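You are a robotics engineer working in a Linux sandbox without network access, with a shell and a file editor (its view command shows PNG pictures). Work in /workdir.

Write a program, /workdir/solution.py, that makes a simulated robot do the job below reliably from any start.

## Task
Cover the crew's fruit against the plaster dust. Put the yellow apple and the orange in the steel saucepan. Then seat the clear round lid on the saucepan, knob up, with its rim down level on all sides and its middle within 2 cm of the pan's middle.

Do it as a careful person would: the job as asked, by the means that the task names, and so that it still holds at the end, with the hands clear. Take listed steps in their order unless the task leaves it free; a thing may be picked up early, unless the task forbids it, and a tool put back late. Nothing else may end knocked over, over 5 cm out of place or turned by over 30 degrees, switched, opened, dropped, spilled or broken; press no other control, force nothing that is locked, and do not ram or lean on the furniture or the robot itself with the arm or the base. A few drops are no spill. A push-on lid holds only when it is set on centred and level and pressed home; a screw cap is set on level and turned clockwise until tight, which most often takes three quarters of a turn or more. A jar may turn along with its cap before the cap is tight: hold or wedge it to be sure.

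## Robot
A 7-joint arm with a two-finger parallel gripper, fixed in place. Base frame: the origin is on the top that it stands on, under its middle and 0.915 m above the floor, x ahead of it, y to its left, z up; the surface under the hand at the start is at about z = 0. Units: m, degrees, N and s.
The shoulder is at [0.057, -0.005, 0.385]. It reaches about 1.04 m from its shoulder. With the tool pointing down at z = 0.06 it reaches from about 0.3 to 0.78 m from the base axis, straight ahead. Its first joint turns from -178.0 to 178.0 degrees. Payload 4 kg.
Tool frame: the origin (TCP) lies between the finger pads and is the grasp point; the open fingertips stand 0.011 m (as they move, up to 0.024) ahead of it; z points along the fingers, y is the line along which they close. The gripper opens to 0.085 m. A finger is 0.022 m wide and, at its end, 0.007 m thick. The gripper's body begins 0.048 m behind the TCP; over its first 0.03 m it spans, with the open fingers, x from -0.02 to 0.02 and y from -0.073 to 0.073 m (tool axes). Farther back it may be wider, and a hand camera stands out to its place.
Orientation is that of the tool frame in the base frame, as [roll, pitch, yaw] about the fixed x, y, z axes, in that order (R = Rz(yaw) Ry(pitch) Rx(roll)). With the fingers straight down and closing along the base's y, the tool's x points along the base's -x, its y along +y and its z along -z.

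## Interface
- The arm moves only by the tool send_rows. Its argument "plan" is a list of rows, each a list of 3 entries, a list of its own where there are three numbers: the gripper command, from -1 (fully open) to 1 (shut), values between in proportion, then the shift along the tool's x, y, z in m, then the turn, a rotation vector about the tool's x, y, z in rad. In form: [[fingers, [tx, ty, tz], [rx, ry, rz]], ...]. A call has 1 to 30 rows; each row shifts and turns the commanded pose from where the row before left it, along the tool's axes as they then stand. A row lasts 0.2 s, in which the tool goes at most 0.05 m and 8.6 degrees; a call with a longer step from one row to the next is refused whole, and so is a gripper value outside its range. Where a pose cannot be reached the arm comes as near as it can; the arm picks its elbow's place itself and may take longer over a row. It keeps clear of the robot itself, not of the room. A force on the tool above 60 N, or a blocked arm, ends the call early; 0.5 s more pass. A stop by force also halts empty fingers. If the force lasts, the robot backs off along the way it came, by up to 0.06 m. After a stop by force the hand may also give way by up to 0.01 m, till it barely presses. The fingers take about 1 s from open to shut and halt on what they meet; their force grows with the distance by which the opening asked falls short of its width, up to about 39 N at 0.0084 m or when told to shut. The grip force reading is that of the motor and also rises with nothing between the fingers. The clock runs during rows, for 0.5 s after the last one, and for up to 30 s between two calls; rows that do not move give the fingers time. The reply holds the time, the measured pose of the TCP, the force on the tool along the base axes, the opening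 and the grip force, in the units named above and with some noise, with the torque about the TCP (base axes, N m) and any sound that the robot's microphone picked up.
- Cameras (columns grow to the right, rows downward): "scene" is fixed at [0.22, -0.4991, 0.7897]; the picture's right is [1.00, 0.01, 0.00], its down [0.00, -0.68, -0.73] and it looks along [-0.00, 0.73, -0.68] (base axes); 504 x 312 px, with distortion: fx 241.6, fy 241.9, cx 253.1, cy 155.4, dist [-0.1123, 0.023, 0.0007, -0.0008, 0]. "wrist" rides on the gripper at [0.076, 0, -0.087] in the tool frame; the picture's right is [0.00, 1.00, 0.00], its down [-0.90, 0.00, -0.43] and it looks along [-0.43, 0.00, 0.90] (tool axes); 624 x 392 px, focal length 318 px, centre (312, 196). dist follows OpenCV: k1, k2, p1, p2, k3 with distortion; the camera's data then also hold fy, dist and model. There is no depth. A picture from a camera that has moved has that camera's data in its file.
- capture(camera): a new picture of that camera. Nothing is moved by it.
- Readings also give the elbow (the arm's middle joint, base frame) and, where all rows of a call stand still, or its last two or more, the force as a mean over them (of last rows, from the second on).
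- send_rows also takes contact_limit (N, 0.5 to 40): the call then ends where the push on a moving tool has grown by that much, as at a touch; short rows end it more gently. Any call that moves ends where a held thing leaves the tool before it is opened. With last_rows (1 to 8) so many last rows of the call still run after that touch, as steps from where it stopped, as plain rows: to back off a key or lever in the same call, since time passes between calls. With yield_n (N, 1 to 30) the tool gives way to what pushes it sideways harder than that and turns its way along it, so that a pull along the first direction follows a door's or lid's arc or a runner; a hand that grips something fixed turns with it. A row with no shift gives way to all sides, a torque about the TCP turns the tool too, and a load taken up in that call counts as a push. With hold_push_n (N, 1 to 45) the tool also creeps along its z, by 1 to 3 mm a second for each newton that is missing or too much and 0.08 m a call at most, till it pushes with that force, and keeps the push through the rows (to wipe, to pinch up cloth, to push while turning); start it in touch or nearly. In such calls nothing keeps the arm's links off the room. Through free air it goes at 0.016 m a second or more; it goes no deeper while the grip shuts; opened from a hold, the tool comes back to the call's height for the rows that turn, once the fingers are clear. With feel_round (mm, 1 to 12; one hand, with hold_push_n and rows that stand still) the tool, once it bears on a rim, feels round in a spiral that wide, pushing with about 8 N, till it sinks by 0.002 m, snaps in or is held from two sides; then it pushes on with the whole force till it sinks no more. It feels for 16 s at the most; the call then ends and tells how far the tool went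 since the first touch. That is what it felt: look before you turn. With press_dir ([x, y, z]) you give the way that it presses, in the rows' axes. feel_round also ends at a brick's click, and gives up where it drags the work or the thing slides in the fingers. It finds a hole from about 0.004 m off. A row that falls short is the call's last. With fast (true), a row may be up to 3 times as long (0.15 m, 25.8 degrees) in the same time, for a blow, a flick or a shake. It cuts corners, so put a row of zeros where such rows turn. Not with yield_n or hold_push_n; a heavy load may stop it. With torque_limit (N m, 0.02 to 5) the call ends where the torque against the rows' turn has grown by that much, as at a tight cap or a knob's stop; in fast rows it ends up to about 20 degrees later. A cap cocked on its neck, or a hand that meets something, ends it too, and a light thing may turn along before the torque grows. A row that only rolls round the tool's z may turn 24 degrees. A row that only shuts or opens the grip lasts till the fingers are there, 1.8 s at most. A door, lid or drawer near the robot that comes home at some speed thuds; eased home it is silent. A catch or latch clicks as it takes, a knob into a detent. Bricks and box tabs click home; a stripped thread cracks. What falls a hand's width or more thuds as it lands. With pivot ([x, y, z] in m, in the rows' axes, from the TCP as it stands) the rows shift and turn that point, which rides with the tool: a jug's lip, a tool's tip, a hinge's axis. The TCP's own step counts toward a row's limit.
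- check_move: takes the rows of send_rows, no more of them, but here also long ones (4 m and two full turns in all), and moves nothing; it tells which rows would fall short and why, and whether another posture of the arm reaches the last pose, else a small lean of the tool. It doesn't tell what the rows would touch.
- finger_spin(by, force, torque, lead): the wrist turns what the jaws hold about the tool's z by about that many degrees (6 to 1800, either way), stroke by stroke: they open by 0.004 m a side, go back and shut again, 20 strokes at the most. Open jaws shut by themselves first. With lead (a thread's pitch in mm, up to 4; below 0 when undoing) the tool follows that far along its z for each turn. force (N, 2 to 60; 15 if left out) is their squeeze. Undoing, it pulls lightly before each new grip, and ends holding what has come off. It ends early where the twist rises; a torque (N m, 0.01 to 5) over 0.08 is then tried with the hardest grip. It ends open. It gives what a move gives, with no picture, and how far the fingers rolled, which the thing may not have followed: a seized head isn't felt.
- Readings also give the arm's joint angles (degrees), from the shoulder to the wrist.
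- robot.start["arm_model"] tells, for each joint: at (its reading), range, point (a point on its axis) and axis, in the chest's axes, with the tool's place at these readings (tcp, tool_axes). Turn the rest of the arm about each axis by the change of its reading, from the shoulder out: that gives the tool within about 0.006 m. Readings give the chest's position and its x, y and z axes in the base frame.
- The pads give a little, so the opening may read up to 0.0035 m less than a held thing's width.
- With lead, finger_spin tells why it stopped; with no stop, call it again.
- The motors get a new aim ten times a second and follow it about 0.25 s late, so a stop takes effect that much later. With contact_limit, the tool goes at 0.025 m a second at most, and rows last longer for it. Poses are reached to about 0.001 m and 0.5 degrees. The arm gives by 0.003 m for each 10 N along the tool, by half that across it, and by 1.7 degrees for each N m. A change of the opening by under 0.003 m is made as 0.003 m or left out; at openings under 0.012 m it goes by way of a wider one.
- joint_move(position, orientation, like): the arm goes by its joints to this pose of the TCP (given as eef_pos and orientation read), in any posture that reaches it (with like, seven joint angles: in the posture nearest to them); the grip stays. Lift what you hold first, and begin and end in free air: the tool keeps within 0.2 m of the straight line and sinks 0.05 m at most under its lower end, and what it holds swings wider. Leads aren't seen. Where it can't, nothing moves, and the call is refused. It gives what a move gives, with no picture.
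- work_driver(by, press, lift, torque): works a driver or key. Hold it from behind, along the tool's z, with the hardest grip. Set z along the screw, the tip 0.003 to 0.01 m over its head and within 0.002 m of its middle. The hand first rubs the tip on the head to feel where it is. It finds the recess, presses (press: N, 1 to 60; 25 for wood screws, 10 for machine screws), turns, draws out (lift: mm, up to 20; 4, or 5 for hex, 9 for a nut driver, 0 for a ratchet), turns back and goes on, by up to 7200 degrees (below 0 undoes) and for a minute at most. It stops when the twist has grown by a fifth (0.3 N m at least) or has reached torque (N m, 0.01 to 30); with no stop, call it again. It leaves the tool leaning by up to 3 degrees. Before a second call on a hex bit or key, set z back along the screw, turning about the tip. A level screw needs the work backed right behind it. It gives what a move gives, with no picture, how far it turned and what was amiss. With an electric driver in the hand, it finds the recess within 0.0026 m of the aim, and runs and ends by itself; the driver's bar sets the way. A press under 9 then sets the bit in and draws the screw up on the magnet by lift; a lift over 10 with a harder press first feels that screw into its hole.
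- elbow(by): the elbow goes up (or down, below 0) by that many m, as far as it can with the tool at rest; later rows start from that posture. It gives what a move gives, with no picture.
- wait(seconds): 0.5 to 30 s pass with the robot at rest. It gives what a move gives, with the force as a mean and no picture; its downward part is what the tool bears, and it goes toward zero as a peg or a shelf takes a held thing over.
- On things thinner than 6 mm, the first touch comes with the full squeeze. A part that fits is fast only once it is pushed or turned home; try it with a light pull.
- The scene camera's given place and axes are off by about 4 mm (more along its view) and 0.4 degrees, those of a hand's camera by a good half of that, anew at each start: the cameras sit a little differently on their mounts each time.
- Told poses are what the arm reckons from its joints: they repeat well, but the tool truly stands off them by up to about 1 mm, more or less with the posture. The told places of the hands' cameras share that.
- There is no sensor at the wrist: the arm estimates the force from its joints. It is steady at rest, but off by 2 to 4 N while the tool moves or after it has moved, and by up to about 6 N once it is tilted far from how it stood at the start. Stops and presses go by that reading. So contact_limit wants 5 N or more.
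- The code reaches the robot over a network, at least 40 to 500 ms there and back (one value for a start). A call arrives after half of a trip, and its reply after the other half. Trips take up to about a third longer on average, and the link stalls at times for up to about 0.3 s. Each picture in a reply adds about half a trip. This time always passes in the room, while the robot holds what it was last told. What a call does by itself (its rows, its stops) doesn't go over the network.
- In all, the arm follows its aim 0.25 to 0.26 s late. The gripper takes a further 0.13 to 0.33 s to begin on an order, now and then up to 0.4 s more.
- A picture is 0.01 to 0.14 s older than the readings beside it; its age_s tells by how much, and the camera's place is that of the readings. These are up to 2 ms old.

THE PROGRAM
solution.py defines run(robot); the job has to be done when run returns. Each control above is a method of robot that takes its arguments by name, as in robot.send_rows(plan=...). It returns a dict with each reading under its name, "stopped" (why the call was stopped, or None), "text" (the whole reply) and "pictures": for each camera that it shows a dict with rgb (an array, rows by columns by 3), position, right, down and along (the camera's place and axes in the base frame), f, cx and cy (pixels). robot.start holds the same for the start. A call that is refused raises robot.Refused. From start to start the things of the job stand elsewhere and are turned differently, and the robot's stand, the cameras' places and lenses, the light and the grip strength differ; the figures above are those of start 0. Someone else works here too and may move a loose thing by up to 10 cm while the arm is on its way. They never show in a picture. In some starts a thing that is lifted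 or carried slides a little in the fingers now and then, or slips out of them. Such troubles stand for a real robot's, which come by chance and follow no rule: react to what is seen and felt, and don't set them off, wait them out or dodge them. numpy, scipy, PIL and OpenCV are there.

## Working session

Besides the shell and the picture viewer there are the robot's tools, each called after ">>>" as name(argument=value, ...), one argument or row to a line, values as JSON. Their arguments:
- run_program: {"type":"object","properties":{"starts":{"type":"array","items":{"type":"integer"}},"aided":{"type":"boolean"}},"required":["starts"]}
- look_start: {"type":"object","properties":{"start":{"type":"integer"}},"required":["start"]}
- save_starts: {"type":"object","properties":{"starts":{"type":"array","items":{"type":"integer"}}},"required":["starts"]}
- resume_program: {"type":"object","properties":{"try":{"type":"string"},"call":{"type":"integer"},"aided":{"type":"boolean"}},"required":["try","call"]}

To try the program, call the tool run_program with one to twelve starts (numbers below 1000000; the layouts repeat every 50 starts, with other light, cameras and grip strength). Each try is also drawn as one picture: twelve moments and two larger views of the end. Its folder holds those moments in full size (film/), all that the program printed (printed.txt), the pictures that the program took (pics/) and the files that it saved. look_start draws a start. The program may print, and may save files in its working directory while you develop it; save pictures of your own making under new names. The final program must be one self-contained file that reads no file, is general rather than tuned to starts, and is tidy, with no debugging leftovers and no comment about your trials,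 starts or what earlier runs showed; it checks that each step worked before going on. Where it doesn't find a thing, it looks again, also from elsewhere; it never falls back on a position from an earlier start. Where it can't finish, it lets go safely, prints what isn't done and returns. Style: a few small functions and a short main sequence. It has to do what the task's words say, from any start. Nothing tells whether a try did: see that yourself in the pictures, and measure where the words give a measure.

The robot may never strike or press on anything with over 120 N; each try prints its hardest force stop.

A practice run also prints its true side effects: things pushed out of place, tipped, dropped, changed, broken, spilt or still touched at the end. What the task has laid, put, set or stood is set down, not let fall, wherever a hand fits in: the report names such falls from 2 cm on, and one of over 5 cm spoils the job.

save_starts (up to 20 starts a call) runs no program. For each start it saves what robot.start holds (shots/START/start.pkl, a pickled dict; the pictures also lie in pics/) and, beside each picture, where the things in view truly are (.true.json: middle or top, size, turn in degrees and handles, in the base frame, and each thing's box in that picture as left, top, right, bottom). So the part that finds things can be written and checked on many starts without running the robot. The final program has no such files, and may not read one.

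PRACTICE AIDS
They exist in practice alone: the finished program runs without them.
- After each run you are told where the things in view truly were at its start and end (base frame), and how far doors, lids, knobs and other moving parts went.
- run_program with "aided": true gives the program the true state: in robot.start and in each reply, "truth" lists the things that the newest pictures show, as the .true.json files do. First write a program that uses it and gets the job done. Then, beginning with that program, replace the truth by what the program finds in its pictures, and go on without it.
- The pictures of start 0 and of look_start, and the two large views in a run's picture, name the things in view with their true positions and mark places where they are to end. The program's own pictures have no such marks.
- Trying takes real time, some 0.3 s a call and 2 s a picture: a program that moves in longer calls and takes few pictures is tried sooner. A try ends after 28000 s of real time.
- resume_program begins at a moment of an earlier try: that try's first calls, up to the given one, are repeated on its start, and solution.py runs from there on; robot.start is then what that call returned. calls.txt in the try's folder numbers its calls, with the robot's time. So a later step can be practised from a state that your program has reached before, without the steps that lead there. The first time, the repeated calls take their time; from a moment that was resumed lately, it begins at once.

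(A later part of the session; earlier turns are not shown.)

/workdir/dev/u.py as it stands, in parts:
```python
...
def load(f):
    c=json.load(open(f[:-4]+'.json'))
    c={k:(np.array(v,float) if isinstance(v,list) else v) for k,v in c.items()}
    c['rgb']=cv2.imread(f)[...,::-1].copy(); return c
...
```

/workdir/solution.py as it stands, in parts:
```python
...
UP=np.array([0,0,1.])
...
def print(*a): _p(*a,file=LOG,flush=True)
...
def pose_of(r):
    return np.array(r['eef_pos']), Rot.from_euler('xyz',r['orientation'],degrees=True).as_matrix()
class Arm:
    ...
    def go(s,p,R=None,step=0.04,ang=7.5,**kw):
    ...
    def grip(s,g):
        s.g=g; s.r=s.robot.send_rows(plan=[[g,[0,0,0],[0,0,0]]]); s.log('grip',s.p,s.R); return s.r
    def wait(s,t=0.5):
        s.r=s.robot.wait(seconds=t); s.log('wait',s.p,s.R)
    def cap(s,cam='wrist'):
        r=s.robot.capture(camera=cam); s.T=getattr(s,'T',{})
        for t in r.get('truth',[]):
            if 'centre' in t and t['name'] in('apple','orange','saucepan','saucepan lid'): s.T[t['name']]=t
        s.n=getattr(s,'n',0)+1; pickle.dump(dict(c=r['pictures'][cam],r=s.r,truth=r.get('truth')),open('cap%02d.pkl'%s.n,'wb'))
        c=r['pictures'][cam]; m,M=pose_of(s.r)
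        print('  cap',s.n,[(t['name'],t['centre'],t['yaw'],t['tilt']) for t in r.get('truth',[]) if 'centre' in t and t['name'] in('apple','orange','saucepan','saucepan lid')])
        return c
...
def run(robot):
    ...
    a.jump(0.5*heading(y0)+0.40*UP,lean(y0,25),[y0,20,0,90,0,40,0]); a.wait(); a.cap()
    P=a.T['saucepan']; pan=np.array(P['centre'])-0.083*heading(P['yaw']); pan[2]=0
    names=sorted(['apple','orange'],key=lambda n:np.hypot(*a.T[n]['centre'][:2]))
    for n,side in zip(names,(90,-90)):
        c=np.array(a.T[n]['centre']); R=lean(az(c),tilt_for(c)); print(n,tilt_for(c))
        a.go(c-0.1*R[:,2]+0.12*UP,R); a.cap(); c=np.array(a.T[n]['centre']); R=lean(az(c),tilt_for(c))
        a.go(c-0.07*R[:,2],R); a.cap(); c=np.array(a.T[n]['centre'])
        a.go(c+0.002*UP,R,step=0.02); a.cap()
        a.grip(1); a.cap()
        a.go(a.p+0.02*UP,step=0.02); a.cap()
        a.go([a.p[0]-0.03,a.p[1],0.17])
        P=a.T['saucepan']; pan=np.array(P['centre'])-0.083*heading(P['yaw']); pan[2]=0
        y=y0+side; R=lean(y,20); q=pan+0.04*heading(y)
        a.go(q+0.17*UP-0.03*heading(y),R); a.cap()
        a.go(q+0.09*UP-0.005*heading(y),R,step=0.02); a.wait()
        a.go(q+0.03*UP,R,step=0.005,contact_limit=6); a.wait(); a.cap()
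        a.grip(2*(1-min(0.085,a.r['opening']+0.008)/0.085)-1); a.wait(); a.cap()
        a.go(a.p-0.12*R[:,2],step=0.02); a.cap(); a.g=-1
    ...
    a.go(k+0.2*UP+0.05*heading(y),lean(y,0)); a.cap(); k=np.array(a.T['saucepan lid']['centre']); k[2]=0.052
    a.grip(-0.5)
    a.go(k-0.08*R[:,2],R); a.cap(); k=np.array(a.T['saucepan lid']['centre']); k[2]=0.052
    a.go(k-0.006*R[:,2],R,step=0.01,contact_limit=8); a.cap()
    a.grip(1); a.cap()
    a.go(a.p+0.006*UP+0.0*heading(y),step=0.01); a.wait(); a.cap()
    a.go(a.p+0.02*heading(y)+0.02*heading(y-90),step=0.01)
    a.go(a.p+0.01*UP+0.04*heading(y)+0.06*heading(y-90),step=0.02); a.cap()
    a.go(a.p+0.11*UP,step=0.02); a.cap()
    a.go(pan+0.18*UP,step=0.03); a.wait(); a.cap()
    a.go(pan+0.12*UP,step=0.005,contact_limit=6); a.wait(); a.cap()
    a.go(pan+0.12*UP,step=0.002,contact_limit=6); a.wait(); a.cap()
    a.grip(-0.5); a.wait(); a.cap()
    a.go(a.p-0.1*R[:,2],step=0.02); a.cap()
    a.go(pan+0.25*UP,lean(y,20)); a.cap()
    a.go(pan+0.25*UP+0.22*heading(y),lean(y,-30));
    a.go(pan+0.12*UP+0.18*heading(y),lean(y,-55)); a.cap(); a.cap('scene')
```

>>> run_program(
  starts=[1,2,3,4,5,6,7,9,11,12,13,16],
  aided=true,
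)

```text
start 1: the program ran to its end; ended at 119 s after 94 calls; force stops 0; side effects: orange broken; picture: runs/007_start1/film.png
truly, at the start (base frame, m): apple middle [0.878, 0.1, 0.033], turned -165.0 degrees; saucepan top [0.4, 0.0, 0.005], turned 0.0 degrees; orange middle [0.847, -0.039, 0.036], turned -161.0 degrees; saucepan lid middle [0.64, 0.02, 0.029], turned 180.0 degrees; cordless driver chuck middle [0.496, -0.23, 0.19], turned to -0.0 degrees (shut 0.0, open 360.0); cordless driver direction switch middle [0.388, -0.23, 0.222], slid to 0.0 (shut 0.0, open 0.012); cordless driver trigger middle [0.43, -0.23, 0.142], slid to -0.0 (shut 0.0, open 0.007); cordless driver middle [0.409, -0.23, 0.131], turned -90.0 degrees; nine-volt battery middle [0.515, -0.26, 0.023], turned -90.0 degrees; nine-volt battery middle [0.515, -0.205, 0.023], turned -90.0 degrees; battery pack middle [0.414, -0.23, 0.023], turned -90.0 degrees; nine-volt battery middle [0.515, -0.15, 0.023], turned -90.0 degrees; cordless drill middle [0.23, -0.209, 0.131], turned 180.0 degrees; loose hinge screw middle [0.505, -0.375, 0.036], slid to 0.0002 (shut 0.0, open 0.014); battery tester button middle [0.6, -0.16, 0.027], slid to -0.0 (shut 0.0, open 0.003); battery tester middle [0.6, -0.2, 0.014], turned 180.0 degrees
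truly, at the end (base frame, m): apple middle [0.404, -0.041, 0.038], turned 112.0 degrees; orange middle [0.392, 0.038, 0.041], turned -65.0 degrees; saucepan lid middle [0.399, -0.001, 0.115], turned 180.0 degrees; saucepan middle [0.482, -0.001, 0.049], turned 0.0 degrees; battery tester button middle [0.6, -0.16, 0.027], slid to -0.0 (shut 0.0, open 0.003); cordless driver middle [0.409, -0.23, 0.131], turned -90.0 degrees; cordless driver trigger middle [0.43, -0.23, 0.142], slid to -0.0 (shut 0.0, open 0.007); battery pack middle [0.414, -0.23, 0.023], turned -90.0 degrees; cordless driver direction switch middle [0.388, -0.23, 0.222], slid to 0.0 (shut 0.0, open 0.012); cordless drill middle [0.23, -0.209, 0.131], turned 180.0 degrees; cordless driver chuck middle [0.496, -0.23, 0.19], turned to -0.0 degrees (shut 0.0, open 360.0); battery pack middle [0.23, -0.214, 0.023], turned 180.0 degrees; battery tester middle [0.6, -0.2, 0.014], turned 180.0 degrees
truly, parts that move: cordless driver chuck turns from 0 (shut) to 360 (open) degrees: -0 at the start, -0 to -0 on the way, -0 at the end; cordless driver direction switch slides from 0 (shut) to 12 (open) mm: 0 at the start, 0 to 0 on the way, 0 at the end; cordless driver trigger slides from 0 (shut) to 7 (open) mm: -0 at the start, -0 to -0 on the way, -0 at the end; loose hinge screw slides from 0 (shut) to 14 (open) mm: 0.2 at the start, 0.2 to 0.2 on the way, 0.2 at the end; battery tester button slides from 0 (shut) to 3 (open) mm: -0 at the start, -0 to -0 on the way, -0 at the end; monoxide alarm test button slides from 0 (shut) to 3 (open) mm: -0 at the start, -0 to -0 on the way, -0 at the end; smoke alarm test button slides from 0 (shut) to 3 (open) mm: -0 at the start, -0 to -0 on the way, -0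 at the end; work light head turns from 0 (shut) to 60 (open) degrees: 0 at the start, 0 to 0 on the way, 0 at the end

start 2: the program ran to its end; ended at 128 s after 94 calls; force stops 0; side effects: none; picture: runs/007_start2/film.png
truly, at the start (base frame, m): apple middle [0.956, -0.048, 0.033], turned 161.0 degrees; saucepan top [0.4, 0.0, 0.005], turned 0.0 degrees; orange middle [0.807, 0.096, 0.036], turned -176.0 degrees; saucepan lid middle [0.64, 0.02, 0.029], turned 180.0 degrees; cordless driver direction switch middle [0.388, -0.23, 0.222], slid to 0.0 (shut 0.0, open 0.012); cordless driver chuck middle [0.496, -0.23, 0.19], turned to -0.0 degrees (shut 0.0, open 360.0); cordless driver middle [0.409, -0.23, 0.131], turned -90.0 degrees; cordless drill direction switch middle [0.23, -0.188, 0.222], slid to 0.0 (shut 0.0, open 0.012); cordless drill middle [0.23, -0.209, 0.131], turned 180.0 degrees; cordless drill chuck middle [0.23, -0.298, 0.19], turned to -0.0 degrees (shut 0.0, open 360.0); saucepan middle [0.483, 0.0, 0.049], turned 0.0 degrees; nine-volt battery middle [0.515, -0.15, 0.023], turned -90.0 degrees; nine-volt battery middle [0.515, -0.205, 0.023], turned -90.0 degrees; battery tester button middle [0.6, -0.16, 0.027], slid to -0.0 (shut 0.0, open 0.003); battery pack middle [0.414, -0.23, 0.023], turned -90.0 degrees; nine-volt battery middle [0.515, -0.26, 0.023], turned -90.0 degrees
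truly, at the end (base frame, m): apple middle [0.398, -0.033, 0.038], turned 69.0 degrees; orange middle [0.4, 0.04, 0.041], turned -99.0 degrees; saucepan lid middle [0.725, 0.082, 0.029], turned -180.0 degrees; saucepan middle [0.483, 0.0, 0.049], turned 0.0 degrees; battery tester button middle [0.6, -0.16, 0.027], slid to -0.0 (shut 0.0, open 0.003); cordless driver middle [0.409, -0.23, 0.131], turned -90.0 degrees; cordless driver trigger middle [0.43, -0.23, 0.142], slid to -0.0 (shut 0.0, open 0.007); nine-volt battery middle [0.515, -0.205, 0.023], turned -90.0 degrees; cordless drill direction switch middle [0.23, -0.188, 0.222], slid to 0.0 (shut 0.0, open 0.012); battery pack middle [0.414, -0.23, 0.023], turned -90.0 degrees; cordless driver direction switch middle [0.388, -0.23, 0.222], slid to 0.0 (shut 0.0, open 0.012); cordless drill middle [0.23, -0.209, 0.131], turned 180.0 degrees; cordless driver chuck middle [0.496, -0.23, 0.19], turned to -0.0 degrees (shut 0.0, open 360.0); battery pack middle [0.23, -0.214, 0.023], turned 180.0 degrees; battery tester middle [0.6, -0.2, 0.014], turned 180.0 degrees
truly, parts that move: cordless driver direction switch slides from 0 (shut) to 12 (open) mm: 0 at the start, 0 to 0 on the way, 0 at the end; cordless driver chuck turns from 0 (shut) to 360 (open) degrees: -0 at the start, -0 to -0 on the way, -0 at the end; cordless drill direction switch slides from 0 (shut) to 12 (open) mm: 0 at the start, 0 to 0 on the way, 0 at the end; cordless drill chuck turns from 0 (shut) to 360 (open) degrees: -0 at the start, -0 to -0 on the way, -0 at the end; battery tester button slides from 0 (shut) to 3 (open) mm: -0 at the start, -0 to -0 on the way, -0 at the end; cordless driver trigger slides from 0 (shut) to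 7 (open) mm: -0 at the start, -0 to -0 on the way, -0 at the end; monoxide alarm test button slides from 0 (shut) to 3 (open) mm: -0 at the start, -0 to -0 on the way, -0 at the end; smoke alarm test button slides from 0 (shut) to 3 (open) mm: -0 at the start, -0 to -0 on the way, -0 at the end

start 3: the program ran to its end; ended at 106 s after 94 calls; force stops 0; side effects: orange broken; picture: runs/007_start3/film.png
truly, at the start (base frame, m): apple middle [0.791, 0.072, 0.033], turned 99.0 degrees; saucepan top [0.4, 0.0, 0.005], turned 0.0 degrees; orange middle [0.871, -0.057, 0.036], turned 99.0 degrees; saucepan lid middle [0.64, 0.02, 0.029], turned 180.0 degrees; cordless driver chuck middle [0.496, -0.23, 0.19], turned to -0.0 degrees (shut 0.0, open 360.0); saucepan middle [0.483, 0.0, 0.049], turned 0.0 degrees; cordless driver direction switch middle [0.388, -0.23, 0.222], slid to 0.0 (shut 0.0, open 0.012); cordless driver middle [0.409, -0.23, 0.131], turned -90.0 degrees; nine-volt battery middle [0.515, -0.15, 0.023], turned -90.0 degrees; battery tester button middle [0.6, -0.16, 0.027], slid to -0.0 (shut 0.0, open 0.003); nine-volt battery middle [0.515, -0.205, 0.023], turned -90.0 degrees; battery tester middle [0.6, -0.2, 0.014], turned 180.0 degrees; monoxide alarm test button middle [0.74, -0.182, 0.039], slid to -0.0 (shut 0.0, open 0.003)
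truly, at the end (base frame, m): apple middle [0.397, 0.039, 0.038], turned -171.0 degrees; orange middle [0.404, -0.04, 0.041], turned 16.0 degrees; saucepan lid middle [0.401, 0.0, 0.115], turned -180.0 degrees; saucepan middle [0.484, 0.0, 0.049], turned 0.0 degrees; battery tester button middle [0.6, -0.16, 0.027], slid to -0.0 (shut 0.0, open 0.003); cordless driver middle [0.409, -0.23, 0.131], turned -90.0 degrees; cordless driver trigger middle [0.43, -0.23, 0.142], slid to -0.0 (shut 0.0, open 0.007); nine-volt battery middle [0.515, -0.205, 0.023], turned -90.0 degrees; battery pack middle [0.414, -0.23, 0.023], turned -90.0 degrees; cordless driver direction switch middle [0.388, -0.23, 0.222], slid to 0.0 (shut 0.0, open 0.012); cordless drill middle [0.23, -0.209, 0.131], turned 180.0 degrees; cordless driver chuck middle [0.496, -0.23, 0.19], turned to -0.0 degrees (shut 0.0, open 360.0); battery pack middle [0.23, -0.214, 0.023], turned 180.0 degrees; battery tester middle [0.6, -0.2, 0.014], turned 180.0 degrees
truly, parts that move: cordless driver chuck turns from 0 (shut) to 360 (open) degrees: -0 at the start, -0 to -0 on the way, -0 at the end; cordless driver direction switch slides from 0 (shut) to 12 (open) mm: 0 at the start, 0 to 0 on the way, 0 at the end; battery tester button slides from 0 (shut) to 3 (open) mm: -0 at the start, -0 to -0 on the way, -0 at the end; monoxide alarm test button slides from 0 (shut) to 3 (open) mm: -0 at the start, -0 to -0 on the way, -0 at the end; cordless driver trigger slides from 0 (shut) to 7 (open) mm: -0 at the start, -0 to -0 on the way, -0 at the end; smoke alarm test button slides from 0 (shut) to 3 (open) mm: -0 at the start, -0 to -0 on the way, -0 at the end; work light head turns from 0 (shut)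 to 60 (open) degrees: 0 at the start, 0 to 0 on the way, 0 at the end

start 4: the program ran to its end; ended at 110 s after 94 calls; force stops 0; side effects: none; picture: runs/007_start4/film.png
truly, at the start (base frame, m): apple middle [0.854, 0.087, 0.033], turned -114.0 degrees; saucepan top [0.4, 0.0, 0.005], turned 0.0 degrees; orange middle [0.907, -0.041, 0.036], turned 36.0 degrees; saucepan lid middle [0.64, 0.02, 0.029], turned 180.0 degrees; saucepan middle [0.483, 0.0, 0.049], turned 0.0 degrees
truly, at the end (base frame, m): apple middle [0.397, 0.04, 0.038], turned -24.0 degrees; orange middle [0.405, -0.036, 0.041], turned -44.0 degrees; saucepan lid middle [0.4, 0.0, 0.115], turned -180.0 degrees; saucepan middle [0.484, 0.0, 0.049], turned 0.0 degrees; battery tester button middle [0.6, -0.16, 0.027], slid to -0.0 (shut 0.0, open 0.003); cordless driver middle [0.409, -0.23, 0.131], turned -90.0 degrees; cordless driver trigger middle [0.43, -0.23, 0.142], slid to -0.0 (shut 0.0, open 0.007); nine-volt battery middle [0.515, -0.205, 0.023], turned -90.0 degrees; cordless drill direction switch middle [0.23, -0.188, 0.222], slid to 0.0 (shut 0.0, open 0.012); battery pack middle [0.414, -0.23, 0.023], turned -90.0 degrees; cordless driver direction switch middle [0.388, -0.23, 0.222], slid to 0.0 (shut 0.0, open 0.012); cordless drill middle [0.23, -0.209, 0.131], turned 180.0 degrees; cordless driver chuck middle [0.496, -0.23, 0.19], turned to -0.0 degrees (shut 0.0, open 360.0); battery pack middle [0.23, -0.214, 0.023], turned 180.0 degrees; battery tester middle [0.6, -0.2, 0.014], turned 180.0 degrees
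truly, parts that move: cordless driver direction switch slides from 0 (shut) to 12 (open) mm: 0 at the start, 0 to 0 on the way, 0 at the end; cordless driver chuck turns from 0 (shut) to 360 (open) degrees: -0 at the start, -0 to -0 on the way, -0 at the end; cordless drill direction switch slides from 0 (shut) to 12 (open) mm: 0 at the start, 0 to 0 on the way, 0 at the end; battery tester button slides from 0 (shut) to 3 (open) mm: -0 at the start, -0 to -0 on the way, -0 at the end; cordless driver trigger slides from 0 (shut) to 7 (open) mm: -0 at the start, -0 to -0 on the way, -0 at the end; monoxide alarm test button slides from 0 (shut) to 3 (open) mm: -0 at the start, -0 to -0 on the way, -0 at the end; smoke alarm test button slides from 0 (shut) to 3 (open) mm: -0 at the start, -0 to -0 on the way, -0 at the end; work light head turns from 0 (shut) to 60 (open) degrees: 0 at the start, 0 to 0 on the way, 0 at the end

start 5: the program ran to its end; ended at 139 s after 94 calls; force stops 0; side effects: orange broken; picture: runs/007_start5/film.png
truly, at the start (base frame, m): apple middle [0.966, 0.103, 0.033], turned 21.0 degrees; saucepan top [0.4, 0.0, 0.005], turned 0.0 degrees; orange middle [0.94, -0.073, 0.036], turned 28.0 degrees; saucepan lid middle [0.64, 0.02, 0.029], turned 180.0 degrees; saucepan middle [0.483, 0.0, 0.049], turned 0.0 degrees
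truly, at the end (base frame, m): apple middle [0.4, -0.031, 0.038], turned -66.0 degrees; orange middle [0.392, 0.042, 0.042], turned 133.0 degrees; saucepan lid middle [0.399, -0.004, 0.118], turned 180.0 degrees; saucepan middle [0.482, -0.001, 0.049], turned 0.0 degrees; battery tester button middle [0.6, -0.16, 0.027], slid to -0.0 (shut 0.0, open 0.003); cordless driver middle [0.409, -0.23, 0.131], turned -90.0 degrees; cordless driver trigger middle [0.43, -0.23, 0.142], slid to -0.0 (shut 0.0, open 0.007); nine-volt battery middle [0.515, -0.205, 0.023], turned -90.0 degrees; battery pack middle [0.414, -0.23, 0.023], turned -90.0 degrees; cordless driver direction switch middle [0.388, -0.23, 0.222], slid to 0.0 (shut 0.0, open 0.012); cordless drill middle [0.23, -0.209, 0.131], turned 180.0 degrees; cordless driver chuck middle [0.496, -0.23, 0.19], turned to -0.0 degrees (shut 0.0, open 360.0); battery pack middle [0.23, -0.214, 0.023], turned 180.0 degrees; battery tester middle [0.6, -0.2, 0.014], turned 180.0 degrees
truly, parts that move: cordless driver direction switch slides from 0 (shut) to 12 (open) mm: 0 at the start, 0 to 0 on the way, 0 at the end; cordless driver chuck turns from 0 (shut) to 360 (open) degrees: -0 at the start, -0 to -0 on the way, -0 at the end; battery tester button slides from 0 (shut) to 3 (open) mm: -0 at the start, -0 to -0 on the way, -0 at the end; cordless driver trigger slides from 0 (shut) to 7 (open) mm: -0 at the start, -0 to -0 on the way, -0 at the end; monoxide alarm test button slides from 0 (shut) to 3 (open) mm: -0 at the start, -0 to -0 on the way, -0 at the end; work light head turns from 0 (shut) to 60 (open) degrees: 0 at the start, 0 to 0 on the way, 0 at the end; smoke alarm test button slides from 0 (shut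) to 3 (open) mm: -0 at the start, -0 to -0 on the way, -0 at the end

start 6: the program ran to its end; ended at 124 s after 94 calls; force stops 0; side effects: none; picture: runs/007_start6/film.png
truly, at the start (base frame, m): apple middle [0.93, -0.021, 0.033], turned 64.0 degrees; saucepan top [0.4, 0.0, 0.005], turned 0.0 degrees; orange middle [0.79, 0.088, 0.036], turned -166.0 degrees; saucepan lid middle [0.64, 0.02, 0.029], turned 180.0 degrees; saucepan middle [0.483, 0.0, 0.049], turned 0.0 degrees
truly, at the end (base frame, m): apple middle [0.4, -0.035, 0.038], turned -26.0 degrees; orange middle [0.4, 0.039, 0.041], turned -75.0 degrees; saucepan lid middle [0.401, -0.002, 0.115], turned 180.0 degrees; saucepan middle [0.484, -0.001, 0.049], turned 0.0 degrees; battery tester button middle [0.6, -0.16, 0.027], slid to -0.0 (shut 0.0, open 0.003); cordless driver middle [0.409, -0.23, 0.131], turned -90.0 degrees; cordless driver trigger middle [0.43, -0.23, 0.142], slid to -0.0 (shut 0.0, open 0.007); nine-volt battery middle [0.515, -0.205, 0.023], turned -90.0 degrees; cordless drill direction switch middle [0.23, -0.188, 0.222], slid to 0.0 (shut 0.0, open 0.012); battery pack middle [0.414, -0.23, 0.023], turned -90.0 degrees; cordless driver direction switch middle [0.388, -0.23, 0.222], slid to 0.0 (shut 0.0, open 0.012); cordless drill middle [0.23, -0.209, 0.131], turned 180.0 degrees; cordless driver chuck middle [0.496, -0.23, 0.19], turned to -0.0 degrees (shut 0.0, open 360.0); battery pack middle [0.23, -0.214, 0.023], turned 180.0 degrees; battery tester middle [0.6, -0.2, 0.014], turned 180.0 degrees
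truly, parts that move: cordless driver chuck turns from 0 (shut) to 360 (open) degrees: -0 at the start, -0 to -0 on the way, -0 at the end; cordless driver direction switch slides from 0 (shut) to 12 (open) mm: 0 at the start, 0 to 0 on the way, 0 at the end; cordless drill direction switch slides from 0 (shut) to 12 (open) mm: 0 at the start, 0 to 0 on the way, 0 at the end; battery tester button slides from 0 (shut) to 3 (open) mm: -0 at the start, -0 to -0 on the way, -0 at the end; cordless driver trigger slides from 0 (shut) to 7 (open) mm: -0 at the start, -0 to -0 on the way, -0 at the end; monoxide alarm test button slides from 0 (shut) to 3 (open) mm: -0 at the start, -0 to -0 on the way, -0 at the end; smoke alarm test button slides from 0 (shut) to 3 (open) mm: -0 at the start, -0 to -0 on the way, -0 at the end; work light head turns from 0 (shut) to 60 (open) degrees: 0 at the start, 0 to 0 on the way, 0 at the end

start 7: the program ran to its end; ended at 131 s after 94 calls; force stops 0; side effects: saucepan lid was dropped, not set down; picture: runs/007_start7/film.png
truly, at the start (base frame, m): apple middle [0.947, 0.1, 0.033], turned -93.0 degrees; saucepan top [0.4, 0.0, 0.005], turned 0.0 degrees; orange middle [0.976, -0.04, 0.036], turned -159.0 degrees; saucepan lid middle [0.64, 0.02, 0.029], turned 180.0 degrees; cordless driver direction switch middle [0.388, -0.23, 0.222], slid to 0.0 (shut 0.0, open 0.012); cordless driver chuck middle [0.496, -0.23, 0.19], turned to -0.0 degrees (shut 0.0, open 360.0); cordless driver middle [0.409, -0.23, 0.131], turned -90.0 degrees; cordless driver trigger middle [0.43, -0.23, 0.142], slid to -0.0 (shut 0.0, open 0.007); cordless drill chuck middle [0.23, -0.298, 0.19], turned to -0.0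 degrees (shut 0.0, open 360.0); cordless drill direction switch middle [0.23, -0.188, 0.222], slid to 0.0 (shut 0.0, open 0.012); cordless drill middle [0.23, -0.209, 0.131], turned 180.0 degrees; loose hinge screw middle [0.505, -0.375, 0.036], slid to 0.0002 (shut 0.0, open 0.014); battery pack middle [0.414, -0.23, 0.023], turned -90.0 degrees; nine-volt battery middle [0.515, -0.26, 0.023], turned -90.0 degrees; nine-volt battery middle [0.515, -0.205, 0.023], turned -90.0 degrees; spare cabinet door middle [0.38, -0.465, 0.013], turned 180.0 degrees
truly, at the end (base frame, m): saucepan lid middle [0.724, 0.083, 0.029], turned -180.0 degrees; saucepan middle [0.484, 0.0, 0.049], turned 0.0 degrees; battery tester button middle [0.6, -0.16, 0.027], slid to -0.0 (shut 0.0, open 0.003); cordless driver middle [0.409, -0.23, 0.131], turned -90.0 degrees; cordless driver trigger middle [0.43, -0.23, 0.142], slid to -0.0 (shut 0.0, open 0.007); cordless driver direction switch middle [0.388, -0.23, 0.222], slid to 0.0 (shut 0.0, open 0.012); cordless drill middle [0.23, -0.209, 0.131], turned 180.0 degrees; cordless driver chuck middle [0.496, -0.23, 0.19], turned to -0.0 degrees (shut 0.0, open 360.0); battery pack middle [0.23, -0.214, 0.023], turned 180.0 degrees; battery tester middle [0.6, -0.2, 0.014], turned 180.0 degrees
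truly, parts that move: cordless driver direction switch slides from 0 (shut) to 12 (open) mm: 0 at the start, 0 to 0 on the way, 0 at the end; cordless driver chuck turns from 0 (shut) to 360 (open) degrees: -0 at the start, -0 to -0 on the way, -0 at the end; cordless driver trigger slides from 0 (shut) to 7 (open) mm: -0 at the start, -0 to -0 on the way, -0 at the end; cordless drill chuck turns from 0 (shut) to 360 (open) degrees: -0 at the start, -0 to -0 on the way, -0 at the end; cordless drill direction switch slides from 0 (shut) to 12 (open) mm: 0 at the start, 0 to 0 on the way, 0 at the end; loose hinge screw slides from 0 (shut) to 14 (open) mm: 0.2 at the start, 0.2 to 0.2 on the way, 0.2 at the end; battery tester button slides from 0 (shut) to 3 (open) mm: -0 at the start, -0 to -0 on the way, -0 at the end; monoxide alarm test button slides from 0 (shut) to 3 (open) mm: -0 at the start, -0 to -0 on the way, -0 at the end

start 9: the program ran to its end; ended at 125 s after 94 calls; force stops 0; side effects: none; picture: runs/007_start9/film.png
truly, at the start (base frame, m): apple middle [0.809, -0.035, 0.033], turned -171.0 degrees; saucepan top [0.4, 0.0, 0.005], turned 0.0 degrees; orange middle [1.006, -0.015, 0.036], turned -172.0 degrees; saucepan lid middle [0.64, 0.02, 0.029], turned 180.0 degrees; cordless driver direction switch middle [0.388, -0.23, 0.222], slid to 0.0 (shut 0.0, open 0.012); cordless driver chuck middle [0.496, -0.23, 0.19], turned to -0.0 degrees (shut 0.0, open 360.0); cordless driver middle [0.409, -0.23, 0.131], turned -90.0 degrees; cordless drill chuck middle [0.23, -0.298, 0.19], turned to -0.0 degrees (shut 0.0, open 360.0); cordless drill middle [0.23, -0.209, 0.131], turned 180.0 degrees; loose hinge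 screw middle [0.505, -0.375, 0.036], slid to 0.0002 (shut 0.0, open 0.014); nine-volt battery middle [0.515, -0.26, 0.023], turned -90.0 degrees; battery pack middle [0.414, -0.23, 0.023], turned -90.0 degrees; nine-volt battery middle [0.515, -0.205, 0.023], turned -90.0 degrees; nine-volt battery middle [0.515, -0.15, 0.023], turned -90.0 degrees; spare cabinet door middle [0.38, -0.465, 0.013], turned 180.0 degrees; battery tester middle [0.6, -0.2, 0.014], turned 180.0 degrees
truly, at the end (base frame, m): saucepan lid middle [0.4, -0.006, 0.119], turned 180.0 degrees; saucepan middle [0.483, 0.0, 0.049], turned 0.0 degrees; battery tester button middle [0.6, -0.16, 0.027], slid to -0.0 (shut 0.0, open 0.003); cordless driver middle [0.409, -0.23, 0.131], turned -90.0 degrees; cordless driver trigger middle [0.43, -0.23, 0.142], slid to -0.0 (shut 0.0, open 0.007); cordless driver direction switch middle [0.388, -0.23, 0.222], slid to 0.0 (shut 0.0, open 0.012); cordless drill middle [0.23, -0.209, 0.131], turned 180.0 degrees; cordless driver chuck middle [0.496, -0.23, 0.19], turned to -0.0 degrees (shut 0.0, open 360.0); battery pack middle [0.23, -0.214, 0.023], turned 180.0 degrees; battery tester middle [0.6, -0.2, 0.014], turned 180.0 degrees
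truly, parts that move: cordless driver direction switch slides from 0 (shut) to 12 (open) mm: 0 at the start, 0 to 0 on the way, 0 at the end; cordless driver chuck turns from 0 (shut) to 360 (open) degrees: -0 at the start, -0 to -0 on the way, -0 at the end; cordless drill chuck turns from 0 (shut) to 360 (open) degrees: -0 at the start, -0 to -0 on the way, -0 at the end; loose hinge screw slides from 0 (shut) to 14 (open) mm: 0.2 at the start, 0.2 to 0.2 on the way, 0.2 at the end; cordless driver trigger slides from 0 (shut) to 7 (open) mm: -0 at the start, -0 to -0 on the way, -0 at the end; battery tester button slides from 0 (shut) to 3 (open) mm: -0 at the start, -0 to -0 on the way, -0 at the end; monoxide alarm test button slides from 0 (shut) to 3 (open) mm: -0 at the start, -0 to -0 on the way, -0 at the end; smoke alarm test button slides from 0 (shut) to 3 (open) mm: -0 at the start, -0 to -0 on the way, -0 at the end

start 11: the program ran to its end; ended at 113 s after 94 calls; force stops 0; side effects: none; picture: runs/007_start11/film.png
truly, at the start (base frame, m): apple middle [0.994, 0.107, 0.033], turned -113.0 degrees; saucepan top [0.4, 0.0, 0.005], turned 0.0 degrees; orange middle [0.984, -0.039, 0.036], turned 70.0 degrees; saucepan lid middle [0.64, 0.02, 0.029], turned 180.0 degrees; saucepan middle [0.483, 0.0, 0.049], turned 0.0 degrees; cordless driver chuck middle [0.496, -0.23, 0.19], turned to -0.0 degrees (shut 0.0, open 360.0); nine-volt battery middle [0.515, -0.15, 0.023], turned -90.0 degrees; cordless driver trigger middle [0.43, -0.23, 0.142], slid to -0.0 (shut 0.0, open 0.007); battery tester button middle [0.6, -0.16, 0.027], slid to -0.0 (shut 0.0, open 0.003); cordless driver middle [0.409, -0.23, 0.131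], turned -90.0 degrees
truly, at the end (base frame, m): saucepan lid middle [0.4, 0.0, 0.116], turned 177.0 degrees; saucepan middle [0.483, 0.0, 0.049], turned 0.0 degrees; battery tester button middle [0.6, -0.16, 0.027], slid to -0.0 (shut 0.0, open 0.003); cordless driver middle [0.409, -0.23, 0.131], turned -90.0 degrees; cordless driver trigger middle [0.43, -0.23, 0.142], slid to -0.0 (shut 0.0, open 0.007); cordless driver direction switch middle [0.388, -0.23, 0.222], slid to 0.0 (shut 0.0, open 0.012); cordless drill middle [0.23, -0.209, 0.131], turned 180.0 degrees; cordless driver chuck middle [0.496, -0.23, 0.19], turned to -0.0 degrees (shut 0.0, open 360.0); battery pack middle [0.23, -0.214, 0.023], turned 180.0 degrees; battery tester middle [0.6, -0.2, 0.014], turned 180.0 degrees
truly, parts that move: cordless driver chuck turns from 0 (shut) to 360 (open) degrees: -0 at the start, -0 to -0 on the way, -0 at the end; cordless driver trigger slides from 0 (shut) to 7 (open) mm: -0 at the start, -0 to -0 on the way, -0 at the end; battery tester button slides from 0 (shut) to 3 (open) mm: -0 at the start, -0 to -0 on the way, -0 at the end; cordless drill direction switch slides from 0 (shut) to 12 (open) mm: 0 at the start, 0 to 0 on the way, 0 at the end; monoxide alarm test button slides from 0 (shut) to 3 (open) mm: -0 at the start, -0 to -0 on the way, -0 at the end; work light head turns from 0 (shut) to 60 (open) degrees: 0 at the start, 0 to 0 on the way, 0 at the end; smoke alarm test button slides from 0 (shut) to 3 (open) mm: -0 at the start, -0 to -0 on the way, -0 at the end; cordless drill chuck turns from 0 (shut) to 360 (open) degrees: -0 at the start, -0 to -0 on the way, -0 at the end

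start 12: the program ran to its end; ended at 148 s after 94 calls; force stops 0; side effects: none; picture: runs/007_start12/film.png
truly, at the start (base frame, m): apple middle [0.559, -0.586, 0.033], turned 19.0 degrees; saucepan top [0.283, -0.283, 0.005], turned -45.0 degrees; orange middle [0.655, -0.686, 0.036], turned -44.0 degrees; saucepan lid middle [0.467, -0.438, 0.029], turned 135.0 degrees; cordless driver direction switch middle [0.112, -0.437, 0.222], slid to 0.0 (shut 0.0, open 0.012); cordless driver chuck middle [0.188, -0.514, 0.19], turned to -0.0 degrees (shut 0.0, open 360.0); cordless driver middle [0.127, -0.452, 0.131], turned -135.0 degrees; cordless drill direction switch middle [0.03, -0.296, 0.222], slid to 0.0 (shut 0.0, open 0.012); cordless drill middle [0.015, -0.31, 0.131], turned 135.0 degrees; cordless drill chuck middle [-0.048, -0.373, 0.19], turned to -0.0 degrees (shut 0.0, open 360.0); cordless drill trigger middle [0.0, -0.325, 0.142], slid to -0.0 (shut 0.0, open 0.007); nine-volt battery middle [0.258, -0.47, 0.023], turned -135.0 degrees; battery pack middle [0.13, -0.455, 0.023], turned -135.0 degrees; nine-volt battery middle [0.219, -0.509, 0.023], turned -135.0 degrees; saucepan middle [0.342, -0.342, 0.049], turned -45.0 degrees; nine-volt battery middle [0.18, -0.548, 0.023], turned -135.0 degrees
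truly, at the end (base frame, m): apple middle [0.313, -0.255, 0.038], turned 110.0 degrees; orange middle [0.257, -0.301, 0.042], turned -130.0 degrees; saucepan lid middle [0.435, -0.378, 0.029], turned 136.0 degrees; saucepan middle [0.342, -0.341, 0.049], turned -45.0 degrees; nine-volt battery middle [0.258, -0.47, 0.023], turned -135.0 degrees; battery tester button middle [0.311, -0.537, 0.027], slid to -0.0 (shut 0.0, open 0.003); cordless driver middle [0.127, -0.452, 0.131], turned -135.0 degrees; cordless driver trigger middle [0.141, -0.467, 0.142], slid to -0.0 (shut 0.0, open 0.007); nine-volt battery middle [0.219, -0.509, 0.023], turned -135.0 degrees; cordless drill direction switch middle [0.03, -0.296, 0.222], slid to 0.0 (shut 0.0, open 0.012); battery pack middle [0.13, -0.455, 0.023], turned -135.0 degrees; cordless driver direction switch middle [0.112, -0.437, 0.222], slid to 0.0 (shut 0.0, open 0.012); cordless drill middle [0.015, -0.31, 0.131], turned 135.0 degrees; cordless driver chuck middle [0.188, -0.514, 0.19], turned to -0.0 degrees (shut 0.0, open 360.0); battery pack middle [0.011, -0.314, 0.023], turned 135.0 degrees; battery tester middle [0.283, -0.566, 0.014], turned 135.0 degrees
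truly, parts that move: cordless driver direction switch slides from 0 (shut) to 12 (open) mm: 0 at the start, 0 to 0 on the way, 0 at the end; cordless driver chuck turns from 0 (shut) to 360 (open) degrees: -0 at the start, -0 to -0 on the way, -0 at the end; cordless drill direction switch slides from 0 (shut) to 12 (open) mm: 0 at the start, 0 to 0 on the way, 0 at the end; cordless drill chuck turns from 0 (shut) to 360 (open) degrees: -0 at the start, -0 to -0 on the way, -0 at the end; cordless drill trigger slides from 0 (shut) to 7 (open) mm: -0 at the start, -0 to -0 on the way, -0 at the end; battery tester button slides from 0 (shut) to 3 (open) mm: -0 at the start, -0 to -0 on the way, -0 at the end; cordless driver trigger slides from 0 (shut) to 7 (open) mm: -0 at the start, -0 to -0 on the way, -0 at the end; monoxide alarm test button slides from 0 (shut) to 3 (open) mm: -0 at the start, -0 to -0 on the way, -0 at the end

start 13: the program ran to its end; ended at 118 s after 94 calls; force stops 0; side effects: orange broken; picture: runs/007_start13/film.png
truly, at the start (base frame, m): apple middle [0.845, 0.114, 0.033], turned -165.0 degrees; saucepan top [0.4, 0.0, 0.005], turned 0.0 degrees; orange middle [0.993, -0.035, 0.036], turned -125.0 degrees; saucepan lid middle [0.64, 0.02, 0.029], turned 180.0 degrees; saucepan middle [0.483, 0.0, 0.049], turned 0.0 degrees
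truly, at the end (base frame, m): apple middle [0.394, 0.041, 0.038], turned -75.0 degrees; orange middle [0.401, -0.035, 0.042], turned 159.0 degrees; saucepan lid middle [0.4, -0.001, 0.116], turned 180.0 degrees; saucepan middle [0.483, 0.001, 0.049], turned 0.0 degrees; battery tester button middle [0.6, -0.16, 0.027], slid to -0.0 (shut 0.0, open 0.003); cordless driver middle [0.409, -0.23, 0.131], turned -90.0 degrees; cordless driver trigger middle [0.43, -0.23, 0.142], slid to -0.0 (shut 0.0, open 0.007); nine-volt battery middle [0.515, -0.205, 0.023], turned -90.0 degrees; cordless drill direction switch middle [0.23, -0.188, 0.222], slid to 0.0 (shut 0.0, open 0.012); battery pack middle [0.414, -0.23, 0.023], turned -90.0 degrees; cordless driver direction switch middle [0.388, -0.23, 0.222], slid to 0.0 (shut 0.0, open 0.012); cordless drill middle [0.23, -0.209, 0.131], turned 180.0 degrees; cordless driver chuck middle [0.496, -0.23, 0.19], turned to -0.0 degrees (shut 0.0, open 360.0); battery pack middle [0.23, -0.214, 0.023], turned 180.0 degrees; battery tester middle [0.6, -0.2, 0.014], turned 180.0 degrees
truly, parts that move: cordless driver direction switch slides from 0 (shut) to 12 (open) mm: 0 at the start, 0 to 0 on the way, 0 at the end; cordless driver chuck turns from 0 (shut) to 360 (open) degrees: -0 at the start, -0 to -0 on the way, -0 at the end; cordless drill direction switch slides from 0 (shut) to 12 (open) mm: 0 at the start, 0 to 0 on the way, 0 at the end; cordless driver trigger slides from 0 (shut) to 7 (open) mm: -0 at the start, -0 to -0 on the way, -0 at the end; monoxide alarm test button slides from 0 (shut) to 3 (open) mm: -0 at the start, -0 to -0 on the way, -0 at the end; smoke alarm test button slides from 0 (shut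) to 3 (open) mm: -0 at the start, -0 to -0 on the way, -0 at the end; battery tester button slides from 0 (shut) to 3 (open) mm: -0 at the start, -0 to -0 on the way, -0 at the end; cordless drill chuck turns from 0 (shut) to 360 (open) degrees: -0 at the start, -0 to -0 on the way, -0 at the end

start 16: the program ran to its end; ended at 117 s after 94 calls; force stops 0; side effects: none; picture: runs/007_start16/film.png
truly, at the start (base frame, m): apple middle [0.848, 0.067, 0.033], turned -4.0 degrees; saucepan top [0.4, 0.0, 0.005], turned 0.0 degrees; orange middle [0.987, -0.033, 0.036], turned -87.0 degrees; saucepan lid middle [0.64, 0.02, 0.029], turned 180.0 degrees; cordless driver direction switch middle [0.388, -0.23, 0.222], slid to 0.0 (shut 0.0, open 0.012); cordless driver chuck middle [0.496, -0.23, 0.19], turned to -0.0 degrees (shut 0.0, open 360.0); cordless driver middle [0.409, -0.23, 0.131], turned -90.0 degrees; cordless driver trigger middle [0.43, -0.23, 0.142], slid to -0.0 (shut 0.0, open 0.007); cordless drill middle [0.23, -0.209, 0.131], turned 180.0 degrees; battery pack middle [0.414, -0.23, 0.023], turned -90.0 degrees; nine-volt battery middle [0.515, -0.26, 0.023], turned -90.0 degrees; loose hinge screw middle [0.505, -0.375, 0.036], slid to 0.0002 (shut 0.0, open 0.014); nine-volt battery middle [0.515, -0.205, 0.023], turned -90.0 degrees; nine-volt battery middle [0.515, -0.15, 0.023], turned -90.0 degrees; battery tester button middle [0.6, -0.16, 0.027], slid to -0.0 (shut 0.0, open 0.003); battery tester middle [0.6, -0.2, 0.014], turned 180.0 degrees
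truly, at the end (base frame, m): apple middle [0.396, 0.04, 0.038], turned 83.0 degrees; orange middle [0.402, -0.036, 0.044], turned -172.0 degrees; saucepan lid middle [0.4, -0.001, 0.115], turned 179.0 degrees; saucepan middle [0.483, 0.0, 0.049], turned 0.0 degrees; battery tester button middle [0.6, -0.16, 0.027], slid to -0.0 (shut 0.0, open 0.003); cordless driver middle [0.409, -0.23, 0.131], turned -90.0 degrees; cordless driver trigger middle [0.43, -0.23, 0.142], slid to -0.0 (shut 0.0, open 0.007); battery pack middle [0.414, -0.23, 0.023], turned -90.0 degrees; cordless driver direction switch middle [0.388, -0.23, 0.222], slid to 0.0 (shut 0.0, open 0.012); cordless drill middle [0.23, -0.209, 0.131], turned 180.0 degrees; cordless driver chuck middle [0.496, -0.23, 0.19], turned to -0.0 degrees (shut 0.0, open 360.0); battery pack middle [0.23, -0.214, 0.023], turned 180.0 degrees; battery tester middle [0.6, -0.2, 0.014], turned 180.0 degrees
truly, parts that move: cordless driver direction switch slides from 0 (shut) to 12 (open) mm: 0 at the start, 0 to 0 on the way, 0 at the end; cordless driver chuck turns from 0 (shut) to 360 (open) degrees: -0 at the start, -0 to -0 on the way, -0 at the end; cordless driver trigger slides from 0 (shut) to 7 (open) mm: -0 at the start, -0 to -0 on the way, -0 at the end; loose hinge screw slides from 0 (shut) to 14 (open) mm: 0.2 at the start, 0.2 to 0.2 on the way, 0.2 at the end; battery tester button slides from 0 (shut) to 3 (open) mm: -0 at the start, -0 to -0 on the way, -0 at the end; monoxide alarm test button slides from 0 (shut) to 3 (open) mm: -0 at the start, -0 to -0 on the way, -0 at the end; smoke alarm test button slides from 0 (shut) to 3 (open) mm: -0 at the start, -0 to -0 on the way, -0 at the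 end; work light head turns from 0 (shut) to 60 (open) degrees: 0 at the start, 0 to 0 on the way, 0 at the end
```

```bash
cd /workdir; ls runs/007_start2 | head -5; cat > dev/short.sh <<'E'
sed -e "s/stopped in row \([0-9]*\): the force on the tool changed.*got/TOUCH/; s/saucepan lid/lid/g; s/saucepan/pan/g; s/[']//g; s/ None//; s/, /,/g; s/  */ /g" "$@"
E
for s in 1 2 3 4 5 6 7 9 11 12 13 16; do echo "== $s: " $(grep '^grip' runs/007_start$s/log.txt | sed -e 's/.* o \([0-9.]* [0-9.]*\).*/\1 |/'); sh dev/short.sh runs/007_start$s/log.txt | grep -v '^ cap' | grep -E 'stop|left|sound|slip' | cut -c1-330; done
```

```text
calls.txt
cap01.pkl
cap02.pkl
cap03.pkl
cap04.pkl
== 1:  0.0663 26.8 | 0.072 0.8 | 0.0735 30.0 | 0.08 0.1 | 0.064 0.2 | 0.0409 30.7 | 0.0636 0.2 |
== 2:  0.0708 22.9 | 0.0792 0.1 | 0.0725 24.0 | 0.0803 0.1 | 0.0644 0.1 | 0.0409 24.2 | 0.0641 0.1 |
go [0.72 0.083 0.183] err [-0.2 -0.2 -9.3] 0.46 stopped in row 6: the held thing left the tool; the commanded pose is now the measured one F [0.1,-0.9,-0.3] o 0.0299 0.6 [17 70 -9 36 35 86 63] t 101.8 []
== 3:  0.0729 36.4 | 0.081 0.1 | 0.0655 33.6 | 0.0722 0.1 | 0.064 0.0 | 0.0407 37.4 | 0.0636 0.1 |
== 4:  0.0716 34.2 | 0.0795 0.0 | 0.0693 34.5 | 0.0768 0.1 | 0.0644 0.1 | 0.0409 36.0 | 0.0635 0.1 |
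== 5:  0.0634 33.2 | 0.0701 0.1 | 0.073 38.8 | 0.0813 0.1 | 0.0643 0.0 | 0.0406 38.1 | 0.0637 0.1 |
== 6:  0.0708 29.6 | 0.0771 0.0 | 0.0717 29.9 | 0.0789 0.0 | 0.0639 0.1 | 0.0408 30.5 | 0.0636 0.0 |
== 7:  0.0732 32.2 | 0.0797 0.1 | 0.0672 29.3 | 0.0744 0.5 | 0.0643 0.1 | 0.0408 32.4 | 0.0636 0.1 |
go [0.72 0.083 0.183] err [ -1.2 0.9 -17.4] 0.42 stopped in row 6: the held thing left the tool; the commanded pose is now the measured one F [0.2,-0.1,-0.2] o 0.0 8.5 [19 70 0 36 27 84 66] t 105.7 []
== 9:  0.0729 31.3 | 0.0799 0.1 | 0.0699 31.3 | 0.078 0.0 | 0.064 0.0 | 0.0408 32.1 | 0.0637 0.0 |
== 11:  0.0692 27.2 | 0.0772 0.0 | 0.0716 27.4 | 0.0792 0.1 | 0.0644 0.0 | 0.0408 27.5 | 0.0636 0.0 |
== 12:  0.0724 27.4 | 0.0796 0.1 | 0.0698 27.3 | 0.0781 0.4 | 0.0641 0.1 | 0.0 23.5 | 0.0644 0.1 |
== 13:  0.0736 36.9 | 0.0796 0.1 | 0.0655 33.6 | 0.0681 0.1 | 0.0639 0.1 | 0.0407 36.3 | 0.0637 0.0 |
== 16:  0.0728 21.2 | 0.0805 0.1 | 0.0689 20.8 | 0.0766 0.0 | 0.064 0.1 | 0.0409 20.6 | 0.064 0.0 |
```

```bash
cd /workdir; cat > dev/tr.py <<'E'
import pickle,sys,glob,numpy as np
from scipy.spatial.transform import Rotation as Rot
np.set_printoptions(precision=3,suppress=True)
for d in sys.argv[1:]:
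    print('==',d); last={}
    for f in sorted(glob.glob(d+'/cap*.pkl')):
        x=pickle.load(open(f,'rb')); r=x['r']; p=np.array(r['eef_pos']); R=Rot.from_euler('xyz',r['orientation'],degrees=True).as_matrix()
        for t in x['truth']:
            n=t['name']
            if 'centre' in t and n in('apple','orange','saucepan','saucepan lid'):
                c=np.array(t['centre']); rel=R.T@(c-p); held=r['grasp_force']>5 and np.linalg.norm(rel)<0.04
                if n in last:
                    c0,rel0,h0,t0=last[n]
                    if held and h0:
                        if np.linalg.norm(rel-rel0)>0.0025: print(f[-6:-4],n,'slid',rel0,rel,'tilt',t['tilt'],r['opening'],r['grasp_force'])
                    elif np.linalg.norm(c-c0)>0.006: print(f[-6:-4],n,'moved',c0,c,'tilt',t['tilt'],'yaw',t['yaw'],'tcp',p)
                last[n]=(c,rel,held,t['tilt'])
E
python3 dev/tr.py runs/007_start*
```

```text
== runs/007_start1
== runs/007_start11
08 orange slid [-0.002  0.     0.002] [-0.002  0.001  0.005] tilt 28 0.0689 26.5
17 apple slid [-0.002 -0.     0.002] [-0.006  0.     0.004] tilt 0 0.0716 27.3
18 apple slid [-0.006  0.     0.004] [-0.003  0.     0.001] tilt 32 0.0712 26.5
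20 apple moved [ 0.404 -0.035  0.065] [ 0.408 -0.037  0.047] tilt 40 yaw 161.0 tcp [ 0.405 -0.037  0.067]
30 saucepan lid slid [ 0.011 -0.     0.027] [0.015 0.002 0.032] tilt 3 0.0408 27.2
== runs/007_start12
17 orange slid [-0.002 -0.002  0.003] [-0.007 -0.003  0.005] tilt 0 0.0698 27.4
18 orange slid [-0.007 -0.003  0.005] [-0.001  0.     0.004] tilt 22 0.0698 27.0
25 saucepan lid moved [ 0.467 -0.438  0.029] [ 0.435 -0.378  0.029] tilt 0 yaw 136.0 tcp [ 0.468 -0.437  0.056]
== runs/007_start13
17 orange slid [-0.001 -0.001  0.004] [-0.008 -0.001  0.008] tilt 0 0.0612 32.7
18 orange slid [-0.008 -0.001  0.008] [-0.001  0.001  0.006] tilt 31 0.0591 32.3
== runs/007_start16
08 apple slid [-0.001  0.     0.002] [-0.004  0.     0.003] tilt 3 0.0721 20.6
17 orange slid [-0.002 -0.     0.003] [-0.007 -0.001  0.004] tilt 2 0.0683 21.2
18 orange slid [-0.007 -0.001  0.004] [-0.004 -0.     0.006] tilt 32 0.0689 20.3
30 saucepan lid slid [ 0.01  -0.     0.027] [ 0.014 -0.     0.03 ] tilt 1 0.0409 21.2
== runs/007_start2
07 orange slid [-0.001 -0.002  0.003] [ 0.002 -0.     0.002] tilt 0 0.0708 22.7
08 orange slid [ 0.002 -0.     0.002] [-0.001  0.     0.006] tilt 3 0.0708 21.7
20 apple moved [ 0.397 -0.037  0.045] [ 0.398 -0.033  0.038] tilt 0 yaw 69.0 tcp [ 0.398 -0.038  0.045]
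29 saucepan lid moved [0.719 0.079 0.044] [0.725 0.082 0.029] tilt 0 yaw -180.0 tcp [0.72  0.083 0.174]
== runs/007_start3
30 saucepan lid slid [0.01  0.    0.027] [ 0.014 -0.001  0.031] tilt 4 0.0407 37.2
33 saucepan lid moved [ 0.4   -0.002  0.121] [0.401 0.    0.115] tilt 0 yaw -180.0 tcp [0.401 0.    0.153]
== runs/007_start4
== runs/007_start5
07 orange slid [-0.001 -0.001  0.005] [-0.004 -0.001  0.008] tilt 0 0.0627 31.7
08 orange slid [-0.004 -0.001  0.008] [-0.    -0.002  0.006] tilt 16 0.0611 33.8
20 apple moved [ 0.403 -0.04   0.045] [ 0.4   -0.031  0.038] tilt 0 yaw -66.0 tcp [ 0.405 -0.038  0.048]
== runs/007_start6
08 orange slid [-0.001 -0.     0.004] [-0.003  0.     0.005] tilt 4 0.0687 26.2
18 apple slid [-0.    -0.     0.001] [ 0.003 -0.001 -0.002] tilt 13 0.0708 27.6
20 apple moved [ 0.4   -0.043  0.043] [ 0.4   -0.035  0.038] tilt 0 yaw -26.0 tcp [ 0.399 -0.04   0.041]
== runs/007_start7
10 apple moved [0.396 0.039 0.045] [0.396 0.028 0.038] tilt 0 yaw -23.0 tcp [0.396 0.039 0.048]
18 orange slid [ 0.001 -0.     0.005] [-0.001 -0.001  0.004] tilt 25 0.066 26.8
19 apple moved [0.396 0.028 0.038] [0.395 0.035 0.038] tilt 0 yaw -23.0 tcp [ 0.405 -0.038  0.048]
28 saucepan lid slid [ 0.01  -0.001  0.027] [0.012 0.001 0.029] tilt 0 0.0408 32.5
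29 saucepan lid moved [0.719 0.08  0.041] [0.724 0.083 0.029] tilt 0 yaw -180.0 tcp [0.719 0.084 0.166]
== runs/007_start9
17 orange slid [-0.001  0.001  0.002] [-0.009  0.001  0.004] tilt 1 0.0699 31.4
18 orange slid [-0.009  0.001  0.004] [-0.001 -0.001  0.003] tilt 36 0.0699 31.0
```

```bash
cd /workdir; cp solution.py dev/aided1.py; python3 - <<'E'
s=open('solution.py').read()
s=s.replace("        a.grip(1); a.cap()\n        a.go(a.p+0.02*UP","""        for w in np.arange(0.080,0.06,-0.0031):
            a.grip(1-2*w/0.0851); print('   ASK %.4f'%w,a.r['opening'],a.r['grasp_force'])
            if a.r['grasp_force']>7: break
        a.wait(1); print('   ASK hold',a.r['opening'],a.r['grasp_force']); a.cap()
        a.go(a.p+0.02*UP""")
s=s.replace("    a.go(a.p+0.11*UP,step=0.02); a.cap()","""    for i in range(11):
        a.go(a.p+0.01*UP,step=0.02); m,M=pose_of(a.r)
        for t in a.r['truth']:
            if t['name']=='saucepan lid': print('   REL',M.T@(np.array(t['centre'])-m),t['centre'],t['tilt'],a.r['opening'],a.r['grasp_force'],a.r['t'],a.r['stopped'])
    a.cap()""")
open('solution.py','w').write(s)
E
```

```text
(no output)
```

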